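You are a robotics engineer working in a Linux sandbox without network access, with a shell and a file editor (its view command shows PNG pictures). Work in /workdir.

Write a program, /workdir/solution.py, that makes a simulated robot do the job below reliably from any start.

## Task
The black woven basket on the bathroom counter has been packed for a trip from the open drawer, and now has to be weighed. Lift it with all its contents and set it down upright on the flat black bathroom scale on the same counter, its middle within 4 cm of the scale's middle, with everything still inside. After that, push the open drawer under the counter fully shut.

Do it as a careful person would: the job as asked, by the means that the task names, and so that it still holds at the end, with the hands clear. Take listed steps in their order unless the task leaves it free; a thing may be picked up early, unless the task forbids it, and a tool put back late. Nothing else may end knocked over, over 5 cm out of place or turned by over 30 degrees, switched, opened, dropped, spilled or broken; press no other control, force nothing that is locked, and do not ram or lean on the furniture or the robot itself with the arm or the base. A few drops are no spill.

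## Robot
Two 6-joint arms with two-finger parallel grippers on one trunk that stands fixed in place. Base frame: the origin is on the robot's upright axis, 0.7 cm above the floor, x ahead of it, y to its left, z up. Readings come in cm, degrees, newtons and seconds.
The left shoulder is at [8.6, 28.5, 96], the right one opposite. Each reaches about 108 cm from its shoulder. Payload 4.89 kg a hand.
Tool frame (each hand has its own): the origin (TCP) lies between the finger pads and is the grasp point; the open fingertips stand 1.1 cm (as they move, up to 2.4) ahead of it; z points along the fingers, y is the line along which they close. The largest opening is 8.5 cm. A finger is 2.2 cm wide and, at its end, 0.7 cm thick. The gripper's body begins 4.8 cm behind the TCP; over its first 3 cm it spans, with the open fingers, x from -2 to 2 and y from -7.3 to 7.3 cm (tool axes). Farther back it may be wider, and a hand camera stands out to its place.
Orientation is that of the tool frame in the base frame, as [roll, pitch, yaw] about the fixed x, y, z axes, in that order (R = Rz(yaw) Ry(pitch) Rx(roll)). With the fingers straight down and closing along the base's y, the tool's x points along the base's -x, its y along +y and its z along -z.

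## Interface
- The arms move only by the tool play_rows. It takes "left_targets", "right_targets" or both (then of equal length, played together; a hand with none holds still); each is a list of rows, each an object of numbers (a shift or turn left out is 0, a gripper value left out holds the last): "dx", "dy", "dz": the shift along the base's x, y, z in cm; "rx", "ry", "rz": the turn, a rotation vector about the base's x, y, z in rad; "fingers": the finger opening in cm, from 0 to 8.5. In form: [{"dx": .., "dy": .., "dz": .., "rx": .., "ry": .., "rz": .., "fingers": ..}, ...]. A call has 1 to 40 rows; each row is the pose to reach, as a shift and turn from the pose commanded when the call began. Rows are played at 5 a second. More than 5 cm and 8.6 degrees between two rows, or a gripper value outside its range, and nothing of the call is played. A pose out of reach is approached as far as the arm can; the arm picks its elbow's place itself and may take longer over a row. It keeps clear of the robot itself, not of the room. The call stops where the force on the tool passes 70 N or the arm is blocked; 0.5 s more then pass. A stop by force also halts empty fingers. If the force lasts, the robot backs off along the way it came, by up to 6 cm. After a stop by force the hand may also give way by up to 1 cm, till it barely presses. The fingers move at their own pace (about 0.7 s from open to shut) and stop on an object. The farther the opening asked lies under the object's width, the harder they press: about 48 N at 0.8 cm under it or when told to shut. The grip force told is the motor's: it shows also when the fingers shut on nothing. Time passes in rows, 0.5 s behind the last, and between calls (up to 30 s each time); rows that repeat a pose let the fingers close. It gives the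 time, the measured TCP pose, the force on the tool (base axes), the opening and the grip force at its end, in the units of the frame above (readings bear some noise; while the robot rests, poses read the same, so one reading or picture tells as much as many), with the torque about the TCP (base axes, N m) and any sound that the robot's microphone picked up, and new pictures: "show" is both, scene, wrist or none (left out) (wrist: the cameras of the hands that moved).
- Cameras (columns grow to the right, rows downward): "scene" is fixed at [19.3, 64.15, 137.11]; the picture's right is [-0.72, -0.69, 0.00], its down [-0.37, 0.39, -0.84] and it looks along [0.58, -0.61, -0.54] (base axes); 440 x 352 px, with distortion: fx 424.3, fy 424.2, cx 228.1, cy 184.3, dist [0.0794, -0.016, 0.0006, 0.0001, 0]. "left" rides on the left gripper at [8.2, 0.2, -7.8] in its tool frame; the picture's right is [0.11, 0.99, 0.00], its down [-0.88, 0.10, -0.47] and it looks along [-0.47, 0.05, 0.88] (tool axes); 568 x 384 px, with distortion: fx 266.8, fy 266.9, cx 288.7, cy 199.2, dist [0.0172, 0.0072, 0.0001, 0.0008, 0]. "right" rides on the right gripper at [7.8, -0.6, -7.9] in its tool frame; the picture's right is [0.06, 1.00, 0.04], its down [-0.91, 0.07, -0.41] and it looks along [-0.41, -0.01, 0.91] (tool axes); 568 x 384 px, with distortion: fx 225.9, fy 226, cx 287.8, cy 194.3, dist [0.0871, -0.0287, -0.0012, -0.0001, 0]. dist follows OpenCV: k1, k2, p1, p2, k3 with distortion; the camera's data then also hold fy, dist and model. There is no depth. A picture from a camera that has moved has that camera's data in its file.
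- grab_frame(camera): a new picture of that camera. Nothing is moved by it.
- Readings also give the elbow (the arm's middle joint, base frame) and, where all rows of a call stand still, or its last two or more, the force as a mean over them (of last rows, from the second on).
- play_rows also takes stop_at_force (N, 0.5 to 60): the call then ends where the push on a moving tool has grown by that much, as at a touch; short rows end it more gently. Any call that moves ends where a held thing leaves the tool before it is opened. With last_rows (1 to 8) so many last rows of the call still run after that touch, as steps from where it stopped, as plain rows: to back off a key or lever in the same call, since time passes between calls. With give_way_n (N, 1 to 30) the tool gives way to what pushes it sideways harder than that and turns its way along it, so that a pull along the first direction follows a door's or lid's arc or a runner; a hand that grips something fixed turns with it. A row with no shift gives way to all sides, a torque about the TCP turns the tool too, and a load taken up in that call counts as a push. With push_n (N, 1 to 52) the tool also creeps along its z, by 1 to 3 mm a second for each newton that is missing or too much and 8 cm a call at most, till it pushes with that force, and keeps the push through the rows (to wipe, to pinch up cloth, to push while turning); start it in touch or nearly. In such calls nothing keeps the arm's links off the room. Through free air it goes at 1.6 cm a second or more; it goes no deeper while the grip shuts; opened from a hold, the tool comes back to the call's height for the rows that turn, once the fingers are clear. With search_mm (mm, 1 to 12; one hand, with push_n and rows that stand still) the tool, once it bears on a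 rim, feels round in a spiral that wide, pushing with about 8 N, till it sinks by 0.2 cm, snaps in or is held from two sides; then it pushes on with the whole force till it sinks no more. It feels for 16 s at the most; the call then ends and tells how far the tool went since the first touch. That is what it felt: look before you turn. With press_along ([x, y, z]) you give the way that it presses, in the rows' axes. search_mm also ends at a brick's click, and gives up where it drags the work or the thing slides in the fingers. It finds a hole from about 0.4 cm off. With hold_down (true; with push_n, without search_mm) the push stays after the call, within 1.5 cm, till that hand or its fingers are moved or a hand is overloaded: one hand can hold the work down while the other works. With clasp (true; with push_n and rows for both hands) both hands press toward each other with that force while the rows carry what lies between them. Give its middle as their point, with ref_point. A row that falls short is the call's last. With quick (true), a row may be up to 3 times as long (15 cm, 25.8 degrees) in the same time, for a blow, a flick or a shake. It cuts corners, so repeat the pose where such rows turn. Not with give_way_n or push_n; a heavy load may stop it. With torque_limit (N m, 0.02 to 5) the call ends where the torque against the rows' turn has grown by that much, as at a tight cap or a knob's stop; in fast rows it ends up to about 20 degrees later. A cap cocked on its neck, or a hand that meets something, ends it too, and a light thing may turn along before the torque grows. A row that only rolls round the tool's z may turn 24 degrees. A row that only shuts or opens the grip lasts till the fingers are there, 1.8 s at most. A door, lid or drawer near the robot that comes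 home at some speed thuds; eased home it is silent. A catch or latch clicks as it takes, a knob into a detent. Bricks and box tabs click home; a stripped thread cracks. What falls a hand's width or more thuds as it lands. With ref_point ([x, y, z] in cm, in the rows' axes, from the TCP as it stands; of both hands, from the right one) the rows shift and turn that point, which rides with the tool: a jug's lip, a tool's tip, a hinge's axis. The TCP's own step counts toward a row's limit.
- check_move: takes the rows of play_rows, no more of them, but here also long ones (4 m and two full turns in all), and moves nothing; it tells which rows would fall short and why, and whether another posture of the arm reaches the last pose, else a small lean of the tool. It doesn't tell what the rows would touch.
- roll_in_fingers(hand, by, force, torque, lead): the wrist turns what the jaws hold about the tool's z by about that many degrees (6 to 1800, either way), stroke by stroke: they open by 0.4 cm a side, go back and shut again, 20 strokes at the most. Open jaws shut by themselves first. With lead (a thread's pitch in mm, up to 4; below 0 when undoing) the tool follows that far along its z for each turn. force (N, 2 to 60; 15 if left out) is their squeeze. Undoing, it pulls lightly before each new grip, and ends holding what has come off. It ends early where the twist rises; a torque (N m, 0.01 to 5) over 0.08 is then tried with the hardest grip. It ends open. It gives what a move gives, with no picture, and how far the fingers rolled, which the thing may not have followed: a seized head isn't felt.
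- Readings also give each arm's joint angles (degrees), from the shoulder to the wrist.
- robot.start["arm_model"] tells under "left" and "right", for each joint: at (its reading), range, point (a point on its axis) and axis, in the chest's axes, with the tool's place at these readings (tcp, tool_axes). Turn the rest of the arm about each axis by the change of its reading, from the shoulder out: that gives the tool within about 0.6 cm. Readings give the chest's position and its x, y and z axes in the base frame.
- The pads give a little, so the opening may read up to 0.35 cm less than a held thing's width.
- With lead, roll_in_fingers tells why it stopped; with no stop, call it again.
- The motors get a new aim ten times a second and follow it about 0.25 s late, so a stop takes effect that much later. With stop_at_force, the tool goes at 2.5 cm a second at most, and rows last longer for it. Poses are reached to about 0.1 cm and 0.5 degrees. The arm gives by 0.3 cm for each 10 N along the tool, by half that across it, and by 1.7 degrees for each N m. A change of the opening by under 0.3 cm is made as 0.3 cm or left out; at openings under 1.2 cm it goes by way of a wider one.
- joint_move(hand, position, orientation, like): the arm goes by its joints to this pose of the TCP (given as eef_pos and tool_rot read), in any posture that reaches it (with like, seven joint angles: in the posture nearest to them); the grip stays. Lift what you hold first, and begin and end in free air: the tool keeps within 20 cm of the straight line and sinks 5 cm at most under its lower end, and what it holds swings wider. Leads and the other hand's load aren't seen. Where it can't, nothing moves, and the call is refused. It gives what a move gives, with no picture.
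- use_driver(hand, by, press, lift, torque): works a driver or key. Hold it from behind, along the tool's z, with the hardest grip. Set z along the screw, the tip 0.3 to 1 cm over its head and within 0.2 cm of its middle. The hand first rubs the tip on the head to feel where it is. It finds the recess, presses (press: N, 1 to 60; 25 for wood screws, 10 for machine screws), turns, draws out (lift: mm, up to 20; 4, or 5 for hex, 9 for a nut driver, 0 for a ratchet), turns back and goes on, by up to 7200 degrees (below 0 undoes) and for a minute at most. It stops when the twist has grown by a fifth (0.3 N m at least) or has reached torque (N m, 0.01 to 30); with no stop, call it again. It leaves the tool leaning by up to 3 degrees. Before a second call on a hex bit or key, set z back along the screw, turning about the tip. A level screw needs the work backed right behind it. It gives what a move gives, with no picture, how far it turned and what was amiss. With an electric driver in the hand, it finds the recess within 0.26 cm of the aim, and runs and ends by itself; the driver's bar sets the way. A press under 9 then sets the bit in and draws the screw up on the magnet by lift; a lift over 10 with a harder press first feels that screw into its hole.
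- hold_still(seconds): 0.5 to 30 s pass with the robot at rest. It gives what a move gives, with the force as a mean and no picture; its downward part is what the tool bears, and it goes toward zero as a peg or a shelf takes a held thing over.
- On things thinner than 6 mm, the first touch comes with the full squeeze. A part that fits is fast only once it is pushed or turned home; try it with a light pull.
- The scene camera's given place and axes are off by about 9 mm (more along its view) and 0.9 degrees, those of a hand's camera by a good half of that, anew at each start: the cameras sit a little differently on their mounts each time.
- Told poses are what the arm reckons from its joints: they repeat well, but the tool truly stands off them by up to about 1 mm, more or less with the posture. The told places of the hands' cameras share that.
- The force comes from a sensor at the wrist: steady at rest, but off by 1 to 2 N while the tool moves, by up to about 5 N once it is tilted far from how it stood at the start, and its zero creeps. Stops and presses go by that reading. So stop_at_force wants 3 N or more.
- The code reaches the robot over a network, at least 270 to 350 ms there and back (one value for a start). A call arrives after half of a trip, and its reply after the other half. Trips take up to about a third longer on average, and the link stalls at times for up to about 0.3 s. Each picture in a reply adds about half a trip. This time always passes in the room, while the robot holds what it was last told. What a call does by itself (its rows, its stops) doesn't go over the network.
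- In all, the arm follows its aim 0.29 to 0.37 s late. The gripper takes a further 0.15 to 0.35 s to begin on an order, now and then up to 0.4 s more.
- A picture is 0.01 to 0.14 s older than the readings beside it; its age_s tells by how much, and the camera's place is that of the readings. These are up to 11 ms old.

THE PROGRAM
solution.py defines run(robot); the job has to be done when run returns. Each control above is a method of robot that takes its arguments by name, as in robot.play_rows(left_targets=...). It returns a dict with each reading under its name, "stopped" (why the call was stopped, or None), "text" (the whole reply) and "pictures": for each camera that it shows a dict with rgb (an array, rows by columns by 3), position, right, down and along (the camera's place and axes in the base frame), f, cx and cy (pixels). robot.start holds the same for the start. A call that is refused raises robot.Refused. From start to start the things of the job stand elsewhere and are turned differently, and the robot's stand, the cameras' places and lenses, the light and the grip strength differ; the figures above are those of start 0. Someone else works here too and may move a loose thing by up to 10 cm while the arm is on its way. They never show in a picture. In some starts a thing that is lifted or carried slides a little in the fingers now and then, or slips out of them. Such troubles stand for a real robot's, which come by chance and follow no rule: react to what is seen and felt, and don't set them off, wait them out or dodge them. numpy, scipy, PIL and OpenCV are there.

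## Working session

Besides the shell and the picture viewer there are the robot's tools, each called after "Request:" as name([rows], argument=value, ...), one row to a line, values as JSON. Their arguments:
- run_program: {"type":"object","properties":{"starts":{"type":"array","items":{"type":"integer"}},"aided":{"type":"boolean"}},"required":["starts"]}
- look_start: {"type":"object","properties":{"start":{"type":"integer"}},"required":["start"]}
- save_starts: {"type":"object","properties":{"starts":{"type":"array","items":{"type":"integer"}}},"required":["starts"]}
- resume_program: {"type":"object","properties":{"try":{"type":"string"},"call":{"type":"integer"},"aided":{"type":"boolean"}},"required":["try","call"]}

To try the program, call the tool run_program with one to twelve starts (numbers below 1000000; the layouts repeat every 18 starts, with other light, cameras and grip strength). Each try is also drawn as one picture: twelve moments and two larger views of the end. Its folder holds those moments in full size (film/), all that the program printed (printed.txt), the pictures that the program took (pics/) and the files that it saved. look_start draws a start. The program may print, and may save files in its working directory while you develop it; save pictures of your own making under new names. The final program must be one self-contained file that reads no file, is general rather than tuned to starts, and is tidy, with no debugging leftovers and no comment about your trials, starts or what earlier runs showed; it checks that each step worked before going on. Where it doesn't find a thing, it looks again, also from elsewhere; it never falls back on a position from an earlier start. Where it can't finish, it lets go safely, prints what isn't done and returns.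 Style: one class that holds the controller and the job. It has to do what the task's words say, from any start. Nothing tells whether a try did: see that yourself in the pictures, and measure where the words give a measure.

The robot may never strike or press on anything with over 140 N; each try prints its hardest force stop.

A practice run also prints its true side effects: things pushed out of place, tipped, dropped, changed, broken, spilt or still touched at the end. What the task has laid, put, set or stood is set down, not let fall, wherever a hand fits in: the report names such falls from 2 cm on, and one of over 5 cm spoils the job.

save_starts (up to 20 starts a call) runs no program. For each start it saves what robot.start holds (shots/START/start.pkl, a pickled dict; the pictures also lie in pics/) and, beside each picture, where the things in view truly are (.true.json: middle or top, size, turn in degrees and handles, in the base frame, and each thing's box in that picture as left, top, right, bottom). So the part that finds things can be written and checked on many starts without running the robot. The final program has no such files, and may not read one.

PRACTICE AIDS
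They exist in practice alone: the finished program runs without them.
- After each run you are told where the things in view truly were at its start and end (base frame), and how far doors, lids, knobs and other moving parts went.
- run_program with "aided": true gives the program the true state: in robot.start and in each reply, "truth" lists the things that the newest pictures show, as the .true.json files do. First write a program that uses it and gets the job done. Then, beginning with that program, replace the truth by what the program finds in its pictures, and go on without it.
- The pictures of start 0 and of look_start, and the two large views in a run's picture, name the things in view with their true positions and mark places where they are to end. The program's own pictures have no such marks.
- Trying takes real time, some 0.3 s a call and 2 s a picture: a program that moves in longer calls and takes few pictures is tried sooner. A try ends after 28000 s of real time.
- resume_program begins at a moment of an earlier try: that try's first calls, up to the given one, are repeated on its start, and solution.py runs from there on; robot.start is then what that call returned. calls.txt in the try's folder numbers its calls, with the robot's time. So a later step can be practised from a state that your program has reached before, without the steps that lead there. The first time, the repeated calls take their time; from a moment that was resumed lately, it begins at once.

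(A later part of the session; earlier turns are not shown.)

Request:
run_program(starts=[215,210,209], aided=true)

```text
start 215: the program ran to its end; ended at 168 s after 80 calls; force stops 0; side effects: none; picture: runs/035_start215/film.png
truly, at the start (base frame, cm): black woven basket middle [70.7, -29.9, 92.1], turned 180.0 degrees; bathroom scale pan top [86.5, 20.9, 87.6], turned -90.0 degrees; top far right counter drawer middle [75.2, 8.0, 64.1], slid to 10.39 (shut 0.0, open 39.5); hairbrush middle [73.8, -24.8, 95.6], turned 84.0 degrees; blotting papers box middle [70.5, -24.7, 92.4], turned -94.0 degrees; vapor rub box middle [69.4, -36.7, 95.5], turned -172.0 degrees; heat patches box middle [70.7, -25.7, 88.2], turned -90.0 degrees; cotton balls box middle [70.7, -36.7, 89.3], turned 180.0 degrees; room spray can middle [64.4, -52.3, 97.5], turned -100.0 degrees
truly, at the end (base frame, cm): black woven basket middle [72.8, -30.0, 92.1], turned 178.0 degrees; bathroom scale pan top [86.5, 20.9, 87.6], turned -90.0 degrees; top far right counter drawer middle [75.2, 8.0, 64.1], slid to 10.39 (shut 0.0, open 39.5); room spray can middle [64.4, -52.3, 97.5], turned -100.0 degrees; body mist can middle [74.0, -53.2, 96.4], turned -115.0 degrees; hairbrush middle [76.2, -25.0, 95.6], turned 82.0 degrees; tanning mousse can middle [63.6, -68.6, 95.6], turned -125.0 degrees; vapor rub box middle [71.5, -36.9, 95.5], turned -174.0 degrees; blotting papers box middle [72.9, -24.8, 92.4], turned -96.0 degrees; heat patches box middle [73.0, -25.9, 88.2], turned -92.0 degrees; left arm of the red reading glasses middle [69.2, -62.3, 87.5], turned to 0.0 degrees (shut 0.0, open 80.0); cotton balls box middle [72.7, -36.9, 89.3],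 turned 178.0 degrees; scent refill can middle [88.7, -50.5, 97.0], turned -110.0 degrees; right arm of the red reading glasses middle [81.8, -66.1, 87.5], turned to 0.0 degrees (shut 0.0, open 80.0); basin stopper middle [89.1, -20.1, 86.5], turned 134.0 degrees; soap dispenser pump middle [102.7, -16.3, 101.6], slid to -0.0 (shut 0.0, open 1.4)
truly, parts that move: top far right counter drawer slides from 0 (shut) to 395 (open) mm: 103.9 at the start, 103.9 to 103.9 on the way, 103.9 at the end; soap dispenser pump slides from 0 (shut) to 14 (open) mm: -0 at the start, -0 to -0 on the way, -0 at the end; left arm of the red reading glasses turns from 0 (shut) to 80 (open) degrees: 0 at the start, 0 to 0 on the way, 0 at the end; right arm of the red reading glasses turns from 0 (shut) to 80 (open) degrees: 0 at the start, 0 to 0 on the way, 0 at the end

start 210: the program ran to its end; ended at 173 s after 85 calls; force stops 0; side effects: none; picture: runs/035_start210/film.png
truly, at the start (base frame, cm): black woven basket middle [77.0, -13.9, 86.2], turned -178.0 degrees; bathroom scale pan top [87.2, 20.2, 81.9], turned -89.0 degrees; top far right counter drawer middle [78.6, 19.9, 59.9], slid to 9.75 (shut 0.0, open 37.0); vapor rub box middle [76.1, -20.4, 89.3], turned -170.0 degrees; room spray can middle [74.3, -37.3, 91.2], turned -94.0 degrees; blotting papers box middle [76.6, -9.1, 86.4], turned -92.0 degrees; hairbrush middle [79.7, -9.0, 89.4], turned 86.0 degrees; cotton balls box middle [77.2, -20.3, 83.5], turned -178.0 degrees; bathroom scale middle [85.5, 20.1, 80.7], turned -89.0 degrees; heat patches box middle [76.8, -10.0, 82.5], turned -88.0 degrees; body mist can middle [83.4, -37.2, 90.2], turned -109.0 degrees; tanning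 mousse can middle [75.1, -52.5, 89.4], turned -119.0 degrees
truly, at the end (base frame, cm): black woven basket middle [76.1, -14.6, 86.2], turned 178.0 degrees; bathroom scale pan top [87.2, 20.2, 81.9], turned -89.0 degrees; top far right counter drawer middle [78.6, 19.9, 59.9], slid to 9.75 (shut 0.0, open 37.0); room spray can middle [74.3, -37.3, 91.2], turned -94.0 degrees; hairbrush middle [79.0, -9.8, 89.4], turned 83.0 degrees; vapor rub box middle [74.8, -20.9, 89.3], turned -173.0 degrees; tanning mousse can middle [75.1, -52.5, 89.4], turned -119.0 degrees; blotting papers box middle [76.0, -9.7, 86.4], turned -96.0 degrees; body mist can middle [83.4, -37.2, 90.2], turned -109.0 degrees; heat patches box middle [76.2, -10.7, 82.5], turned -92.0 degrees; cotton balls box middle [76.0, -21.0, 83.5], turned 179.0 degrees; left arm of the red reading glasses middle [79.7, -46.1, 81.8], turned to 0.0 degrees (shut 0.0, open 80.0); red reading glasses middle [84.5, -53.8, 81.5], turned -11.0 degrees; scent refill can middle [96.8, -33.3, 90.7], turned -104.0 degrees; right arm of the red reading glasses middle [91.9, -48.5, 81.8], turned to 0.0 degrees (shut 0.0, open 80.0); basin stopper middle [95.9, -1.6, 80.8], turned 173.0 degrees
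truly, parts that move: top far right counter drawer slides from 0 (shut) to 370 (open) mm: 97.5 at the start, 97.5 to 97.5 on the way, 97.5 at the end; left arm of the red reading glasses turns from 0 (shut) to 80 (open) degrees: 0 at the start, 0 to 0 on the way, 0 at the end; right arm of the red reading glasses turns from 0 (shut) to 80 (open) degrees: 0 at the start, 0 to 0 on the way, 0 at the end

start 209: the program ran to its end; ended at 168 s after 80 calls; force stops 0; side effects: none; picture: runs/035_start209/film.png
truly, at the start (base frame, cm): black woven basket middle [68.4, -27.0, 81.3], turned 176.0 degrees; bathroom scale pan top [79.6, 14.2, 77.3], turned -93.0 degrees; top far right counter drawer middle [71.3, 6.2, 56.5], slid to 9.21 (shut 0.0, open 35.0); vapor rub box middle [66.9, -33.0, 84.3], turned -176.0 degrees; hairbrush middle [71.5, -22.7, 84.4], turned 80.0 degrees; blotting papers box middle [68.6, -22.4, 81.5], turned -98.0 degrees; heat patches box middle [68.7, -23.3, 77.8], turned -94.0 degrees; cotton balls box middle [68.0, -33.1, 78.7], turned 176.0 degrees; room spray can middle [63.3, -47.4, 86.0], turned -98.0 degrees; body mist can middle [71.9, -48.0, 85.1], turned -113.0 degrees; bathroom scale middle [77.9, 14.3, 76.2], turned -93.0 degrees; scent refill can middle [84.8, -45.2, 85.6], turned -108.0 degrees; soaking bowl middle [76.6, 61.2, 78.1], turned 177.0 degrees; left arm of the red reading glasses middle [67.8, -56.1, 77.2], turned to 0.0 degrees (shut 0.0, open 80.0); soap dispenser pump middle [98.6, -13.9, 89.6], slid to -0.0 (shut 0.0, open 1.2); basin stopper middle [90.8, -14.7, 76.3], turned -148.0 degrees
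truly, at the end (base frame, cm): black woven basket middle [72.3, -27.8, 81.3], turned 174.0 degrees; bathroom scale pan top [79.6, 14.2, 77.3], turned -93.0 degrees; top far right counter drawer middle [71.3, 6.2, 56.5], slid to 9.21 (shut 0.0, open 35.0); room spray can middle [63.3, -47.4, 86.0], turned -98.0 degrees; tanning mousse can middle [63.0, -61.9, 84.4], turned -123.0 degrees; hairbrush middle [75.6, -23.6, 84.4], turned 78.0 degrees; body mist can middle [71.9, -48.0, 85.1], turned -113.0 degrees; vapor rub box middle [70.5, -33.7, 84.3], turned -178.0 degrees; blotting papers box middle [72.7, -23.2, 81.5], turned -100.0 degrees; heat patches box middle [72.7, -24.2, 77.8], turned -96.0 degrees; left arm of the red reading glasses middle [67.8, -56.1, 77.2], turned to 0.0 degrees (shut 0.0, open 80.0); cotton balls box middle [71.6, -33.9, 78.7], turned 174.0 degrees; red reading glasses middle [71.9, -63.7, 76.9], turned -15.0 degrees; scent refill can middle [84.8, -45.2, 85.6], turned -108.0 degrees; right arm of the red reading glasses middle [79.1, -59.2, 77.2], turned to 0.0 degrees (shut 0.0, open 80.0); soap dispenser pump middle [98.6, -13.9, 89.6], slid to -0.0 (shut 0.0, open 1.2)
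truly, parts that move: top far right counter drawer slides from 0 (shut) to 350 (open) mm: 92.1 at the start, 92.1 to 92.1 on the way, 92.1 at the end; left arm of the red reading glasses turns from 0 (shut) to 80 (open) degrees: 0 at the start, 0 to 0 on the way, 0 at the end; soap dispenser pump slides from 0 (shut) to 12 (open) mm: -0 at the start, -0 to -0 on the way, -0 at the end; right arm of the red reading glasses turns from 0 (shut) to 80 (open) degrees: 0 at the start, 0 to 0 on the way, 0 at the end
```

```bash
cd /workdir; for d in runs/035_*; do echo == $d; grep -e '>>' -e straddle -e TOUCH -e REL $d/log.txt | sed -E 's/ \[[-0-9., ]*\] ([0-9.]+ [0-9.]+ \[)/ \1/' | cut -c1-150; done
```

```text
== runs/035_start209
16 straddle_rim 28.2 [59.0, -26.68, 88.43] [-1.4, 1.0, -0.8] 1.05 0.9 [69.0, -27.0, 81.3] 176.0 0 [-1.1, -6.1] [2.8, 4.5] 9.21 
17 straddle_rim 30.1 [59.0, -26.68, 88.43] [-0.6, 1.2, -0.4] 1.65 0.1 [69.0, -27.0, 81.3] 176.0 0 [-1.1, -6.1] [2.8, 4.5] 9.21 
18 grip_basket 34.9 [60.17, -26.75, 83.43] [-1.3, 0.9, -0.1] 1.65 0.0 [69.0, -27.0, 81.3] 176.0 0 [-1.1, -6.1] [2.8, 4.5] 9.21 stopped in row 19 (left
   >> err 0 along -0.9 True
   REL t37 inhand [9.06, 0.14, -2.03] dyaw -0.7 tilt 0 ft [-8.3, 4.1] | 8 0 [-0.2, 4.7, 0.2] 86 0 [2.7, 4.6, 3.1] 264 0
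30 straddle_rim 57.9 [58.84, -26.61, 88.52] [0.7, 1.2, 0.2] 1.11 0.7 [69.1, -27.3, 81.3] 175.0 0 [-1.0, -6.0] [2.8, 4.6] 9.21 
31 straddle_rim 59.8 [58.81, -26.62, 88.51] [-1.0, 1.4, -0.5] 1.59 0.1 [69.1, -27.3, 81.3] 175.0 0 [-1.0, -6.0] [2.8, 4.6] 9.21 
32 grip_basket 64.8 [60.0, -26.76, 83.36] [-0.4, 0.7, -0.1] 1.59 0.1 [69.2, -27.3, 81.3] 175.0 0 [-1.1, -6.0] [2.8, 4.6] 9.21 stopped in row 20 (left 
   >> err -1.0 along -0.9 True
   REL t67 inhand [9.0, 0.12, -2.13] dyaw -0.5 tilt 0 ft [-8.4, 4.0] | 8 0 [-0.1, 4.7, 0.2] 86 0 [2.8, 4.6, 3.1] 264 0
44 straddle_rim 87.4 [60.6, -26.85, 88.49] [-1.5, 1.3, -2.2] 1.05 0.9 [70.6, -27.4, 81.3] 175.0 0 [-1.0, -6.0] [2.8, 4.7] 9.21 
45 straddle_rim 89.3 [60.6, -26.85, 88.5] [-0.8, 1.4, -0.7] 1.65 0.2 [70.6, -27.4, 81.3] 175.0 0 [-1.0, -6.0] [2.8, 4.7] 9.21 
46 grip_basket 94.3 [61.8, -26.99, 83.42] [-0.5, 0.8, -0.4] 1.65 0.0 [70.7, -27.4, 81.3] 176.0 0 [-1.2, -6.0] [2.8, 4.6] 9.21 stopped in row 20 (left 
   >> err 1.0 along -0.9 True
   REL t96 inhand [9.06, 0.19, -2.03] dyaw -1.0 tilt 0 ft [-8.3, 4.1] | 9 0 [-0.2, 4.7, 0.2] 87 0 [2.7, 4.6, 3.1] 265 0
58 straddle_rim 117.3 [60.8, -27.93, 88.45] [-1.9, 1.3, -1.4] 1.08 0.2 [70.8, -27.5, 81.3] 175.0 0 [-1.1, -6.1] [2.9, 4.6] 9.21 
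59 straddle_rim 119.3 [60.8, -27.93, 88.46] [-1.1, 1.5, -0.9] 1.59 0.0 [70.8, -27.5, 81.3] 175.0 0 [-1.1, -6.1] [2.9, 4.6] 9.21 
60 grip_basket 124.1 [62.01, -28.03, 83.44] [-1.2, 1.2, 0.5] 1.59 0.0 [70.9, -27.5, 81.3] 175.0 0 [-1.2, -6.1] [2.8, 4.5] 9.21 stopped in row 20 (left
   >> err -0.5 along -2.0 True
   REL t126 inhand [8.96, 1.13, -2.15] dyaw -0.5 tilt 0 ft [-8.4, 4.0] | 8 0 [-0.1, 4.6, 0.2] 86 0 [2.9, 4.5, 3.1] 264 0
72 straddle_rim 146.8 [62.3, -25.97, 88.44] [-0.7, 0.9, -0.9] 1.05 0.0 [72.2, -27.8, 81.3] 174.0 0 [-1.1, -6.0] [2.8, 4.5] 9.21 
73 straddle_rim 148.8 [62.3, -25.97, 88.43] [-0.5, 1.5, -1.1] 1.65 0.1 [72.2, -27.8, 81.3] 174.0 0 [-1.1, -6.0] [2.8, 4.5] 9.21 
74 grip_basket 153.7 [63.41, -26.16, 83.43] [-0.7, 1.2, -0.8] 1.65 0.0 [72.2, -27.8, 81.3] 174.0 0 [-1.1, -6.0] [2.8, 4.5] 9.21 stopped in row 20 (lef
   >> err 0.5 along 0.2 True
   REL t156 inhand [9.03, -0.73, -2.12] dyaw 0.5 tilt 0 ft [-8.5, 4.0] | 8 0 [-0.1, 4.7, 0.2] 86 0 [2.8, 4.6, 3.1] 264 0
== runs/035_start210
16 straddle_rim 27.2 [66.2, -15.61, 92.4] [2.5, 0.1, 0.4] 1.09 1.5 [76.8, -14.0, 86.2] -178.0 1 [-1.2, -6.4] [2.9, 4.8] 9.75 
17 straddle_rim 29.2 [66.14, -15.68, 92.33] [1.0, 0.2, 0.3] 1.56 1.4 [76.9, -14.0, 86.2] -178.0 0 [-1.1, -6.4] [2.9, 4.8] 9.75 
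18 straddle_rim 30.8 [66.35, -15.65, 92.41] [0.6, -0.5, -1.1] 1.56 0.2 [76.9, -14.0, 86.2] -178.0 0 [-1.1, -6.4] [2.9, 4.8] 9.75 
19 grip_basket 34.7 [67.27, -15.66, 88.63] [-0.5, -0.4, 0.1] 1.56 0.1 [76.9, -14.0, 86.2] -178.0 0 [-1.1, -6.4] [2.9, 4.8] 9.75 stopped in row 15 (lef
   >> err 0 along -0.9 True
   REL t37 inhand [9.62, 1.26, -2.49] dyaw -0.4 tilt 0 ft [-9.1, 4.0] | 8 0 [-0.1, 4.9, 0.2] 86 0 [3.0, 4.8, 3.2] 264 0
31 straddle_rim 57.9 [64.96, -15.66, 92.41] [2.6, 1.0, 0.6] 1.09 0.9 [75.9, -14.2, 86.5] -179.0 4 [-1.4, -6.5] [2.7, 4.8] 9.75 
32 straddle_rim 59.8 [64.94, -15.63, 92.41] [2.4, -1.0, 1.1] 1.6 0.9 [76.0, -14.2, 86.4] -180.0 2 [-1.2, -6.5] [2.7, 4.8] 9.75 
33 straddle_rim 61.4 [65.2, -15.65, 92.53] [1.0, -1.6, 1.6] 1.6 1.1 [76.2, -14.2, 86.2] -180.0 1 [-1.2, -6.5] [2.7, 4.8] 9.75 
34 straddle_rim 63.0 [65.53, -15.61, 92.45] [-0.1, -0.9, -0.9] 1.56 0.0 [76.3, -14.2, 86.2] -180.0 0 [-1.1, -6.5] [2.8, 4.8] 9.75 
35 grip_basket 67.0 [66.38, -15.58, 88.62] [-0.6, -1.0, 0.1] 1.56 0.1 [76.3, -14.2, 86.2] -180.0 0 [-1.1, -6.5] [2.8, 4.8] 9.75 stopped in row 16 (lef
   >> err -1.0 along -0.9 True
   REL t69 inhand [9.59, 1.17, -2.4] dyaw -1.3 tilt 0 ft [-9.1, 4.1] | 9 0 [-0.2, 4.8, 0.2] 86 0 [2.8, 4.8, 3.2] 265 0
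47 straddle_rim 90.5 [66.04, -15.53, 92.26] [-0.9, -0.7, -1.0] 1.04 0.5 [76.3, -14.2, 86.2] -179.0 0 [-1.2, -6.5] [2.9, 4.8] 9.75 
48 straddle_rim 92.6 [66.09, -15.56, 92.27] [0.0, -0.8, -0.3] 1.63 0.1 [76.3, -14.2, 86.2] -179.0 0 [-1.2, -6.5] [2.9, 4.8] 9.75 
49 grip_basket 96.3 [66.89, -15.56, 88.72] [0.2, -0.8, 0.2] 1.63 0.0 [76.3, -14.2, 86.2] -179.0 0 [-1.2, -6.5] [2.9, 4.8] 9.75 stopped in row 14 (left
   >> err 1.0 along -0.9 True
   REL t98 inhand [9.65, 1.14, -2.46] dyaw -0.3 tilt 0 ft [-9.1, 4.1] | 8 0 [-0.2, 4.9, 0.2] 86 0 [2.8, 4.8, 3.2] 264 0
61 straddle_rim 121.4 [64.99, -16.64, 92.3] [1.8, 1.0, 1.0] 1.09 1.1 [75.8, -14.5, 86.4] 179.0 3 [-1.2, -6.4] [2.7, 4.8] 9.75 
62 straddle_rim 123.2 [65.01, -16.67, 92.35] [2.1, 1.3, 0.6] 1.6 1.0 [76.0, -14.5, 86.3] 179.0 1 [-1.2, -6.4] [2.8, 4.8] 9.75 
63 straddle_rim 124.8 [65.26, -16.68, 92.41] [1.6, -1.4, 1.3] 1.6 0.9 [76.1, -14.5, 86.2] 179.0 0 [-1.1, -6.4] [2.8, 4.8] 9.75 
64 straddle_rim 126.4 [65.49, -16.68, 92.4] [0.2, -1.0, -1.6] 1.56 0.1 [76.1, -14.5, 86.2] 179.0 0 [-1.1, -6.4] [2.9, 4.9] 9.75 
65 grip_basket 130.3 [66.4, -16.7, 88.67] [-0.5, -1.1, 0.2] 1.56 0.0 [76.1, -14.5, 86.2] 179.0 0 [-1.1, -6.4] [2.9, 4.9] 9.75 stopped in row 15 (left 
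   >> err -0.5 along -2.0 True
   REL t132 inhand [9.69, 2.26, -2.49] dyaw -0.5 tilt 0 ft [-9.1, 4.0] | 8 0 [-0.2, 4.9, 0.2] 86 0 [2.8, 4.8, 3.2] 264 0
77 straddle_rim 154.2 [65.61, -14.5, 92.29] [-0.2, -0.7, 0.0] 1.04 0.1 [76.1, -14.5, 86.2] 179.0 0 [-1.2, -6.4] [2.8, 4.8] 9.75 
78 straddle_rim 156.2 [65.62, -14.5, 92.29] [0.1, -0.6, 0.0] 1.6 0.1 [76.1, -14.5, 86.2] 179.0 0 [-1.2, -6.4] [2.8, 4.8] 9.75 
79 grip_basket 160.0 [66.45, -14.49, 88.68] [-0.7, -0.7, 0.3] 1.63 0.1 [76.1, -14.5, 86.2] 179.0 0 [-1.2, -6.4] [2.8, 4.8] 9.75 stopped in row 15 (lef
   >> err 0.5 along 0.2 True
   REL t162 inhand [9.69, 0.21, -2.41] dyaw -0.2 tilt 0 ft [-9.1, 4.0] | 9 0 [-0.3, 4.9, 0.2] 86 0 [2.7, 4.9, 3.2] 265 0
== runs/035_start215
16 straddle_rim 28.8 [59.74, -31.08, 99.06] [-3.2, -1.8, -1.1] 1.12 1.0 [70.9, -29.8, 92.1] 180.0 0 [-1.3, -6.9] [3.1, 5.0] 10.39 
17 straddle_rim 30.6 [59.81, -31.05, 99.08] [-1.0, -0.4, -0.3] 1.6 0.0 [70.9, -29.8, 92.1] 180.0 0 [-1.3, -6.9] [3.1, 5.0] 10.39 
18 grip_basket 34.6 [60.72, -31.04, 95.13] [-0.3, -0.3, 0.8] 1.6 0.0 [70.9, -29.8, 92.1] 180.0 0 [-1.3, -6.9] [3.1, 5.0] 10.39 stopped in row 16 (left
   >> err 0 along -0.9 True
   REL t37 inhand [10.42, 1.09, -2.93] dyaw -0.2 tilt 0 ft [-10.0, 4.0] | 8 0 [-0.1, 5.2, 0.3] 86 0 [3.2, 5.1, 3.5] 264 0
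30 straddle_rim 58.3 [59.32, -31.15, 99.17] [3.2, -0.4, 1.3] 1.08 2.3 [70.9, -29.9, 92.2] 179.0 1 [-1.3, -6.8] [3.1, 5.2] 10.39 
31 straddle_rim 60.9 [59.33, -31.14, 99.18] [-0.6, -0.1, -0.8] 1.57 0.0 [70.9, -30.0, 92.1] 179.0 0 [-1.2, -6.8] [3.2, 5.2] 10.39 
32 grip_basket 64.6 [60.01, -31.2, 95.77] [-1.1, 0.0, 0.5] 1.57 0.0 [70.9, -30.0, 92.1] 179.0 0 [-1.2, -6.8] [3.2, 5.2] 10.39 stopped in row 14 (left 
   >> err -1.0 along -0.9 True
   REL t67 inhand [10.59, 1.3, -3.71] dyaw -0.6 tilt 0 ft [-10.8, 3.2] | 8 0 [-0.1, 5.2, 0.3] 86 0 [3.2, 5.2, 3.5] 264 0
44 straddle_rim 88.2 [60.61, -31.06, 99.1] [-2.6, -0.9, -2.0] 1.04 1.2 [71.8, -29.9, 92.2] 179.0 0 [-1.2, -6.8] [3.1, 5.2] 10.39 
45 straddle_rim 90.2 [60.7, -31.12, 99.11] [-0.8, -0.4, -0.6] 1.57 0.0 [71.8, -29.9, 92.1] 180.0 0 [-1.3, -6.9] [3.2, 5.1] 10.39 
46 grip_basket 94.4 [61.63, -31.06, 95.16] [-1.2, -0.2, 0.3] 1.57 0.1 [71.8, -29.9, 92.1] 180.0 0 [-1.3, -6.9] [3.2, 5.1] 10.39 stopped in row 17 (lef
   >> err 1.0 along -0.9 True
   REL t96 inhand [10.43, 1.29, -2.95] dyaw -0.4 tilt 0 ft [-10.0, 4.0] | 8 0 [-0.2, 5.2, 0.3] 86 0 [3.2, 5.1, 3.5] 264 0
58 straddle_rim 119.4 [60.63, -32.13, 99.11] [-0.3, -0.6, -0.1] 1.01 0.5 [72.0, -30.0, 92.1] 179.0 0 [-1.2, -6.8] [3.2, 5.2] 10.39 
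59 straddle_rim 121.5 [60.63, -32.13, 99.11] [-1.0, -0.3, -0.2] 1.64 0.0 [72.0, -30.0, 92.1] 179.0 0 [-1.2, -6.8] [3.2, 5.2] 10.39 
60 grip_basket 125.6 [61.59, -32.21, 95.09] [-1.2, 0.1, 0.3] 1.6 0.0 [72.0, -30.0, 92.1] 179.0 0 [-1.2, -6.8] [3.2, 5.2] 10.39 stopped in row 16 (left
   >> err -0.5 along -2.0 True
   REL t128 inhand [10.47, 2.35, -3.04] dyaw -0.1 tilt 0 ft [-10.1, 3.9] | 8 0 [-0.1, 5.2, 0.3] 86 0 [3.2, 5.2, 3.5] 264 0
72 straddle_rim 148.9 [61.5, -29.81, 99.14] [-4.2, -0.1, -1.4] 1.12 1.7 [72.6, -30.0, 92.2] 179.0 0 [-1.2, -6.8] [3.2, 5.2] 10.39 
73 straddle_rim 150.7 [61.54, -29.79, 99.15] [-1.1, -0.2, -0.5] 1.6 0.1 [72.6, -30.0, 92.1] 179.0 0 [-1.2, -6.8] [3.2, 5.2] 10.39 
74 grip_basket 155.0 [62.54, -29.81, 95.18] [-1.3, -0.3, 0.2] 1.6 0.0 [72.6, -30.0, 92.1] 179.0 0 [-1.2, -6.8] [3.2, 5.2] 10.39 stopped in row 17 (lef
   >> err 0.5 along 0.2 True
   REL t157 inhand [10.38, -0.02, -2.93] dyaw -0.6 tilt 0 ft [-10.0, 4.0] | 8 0 [-0.1, 5.3, 0.3] 86 0 [3.2, 5.2, 3.5] 265 0
```

```bash
cd /workdir/dev; cp main.py main_v7.py; cat main.py wrap.py > ../solution.py
```

```text
(no output)
```

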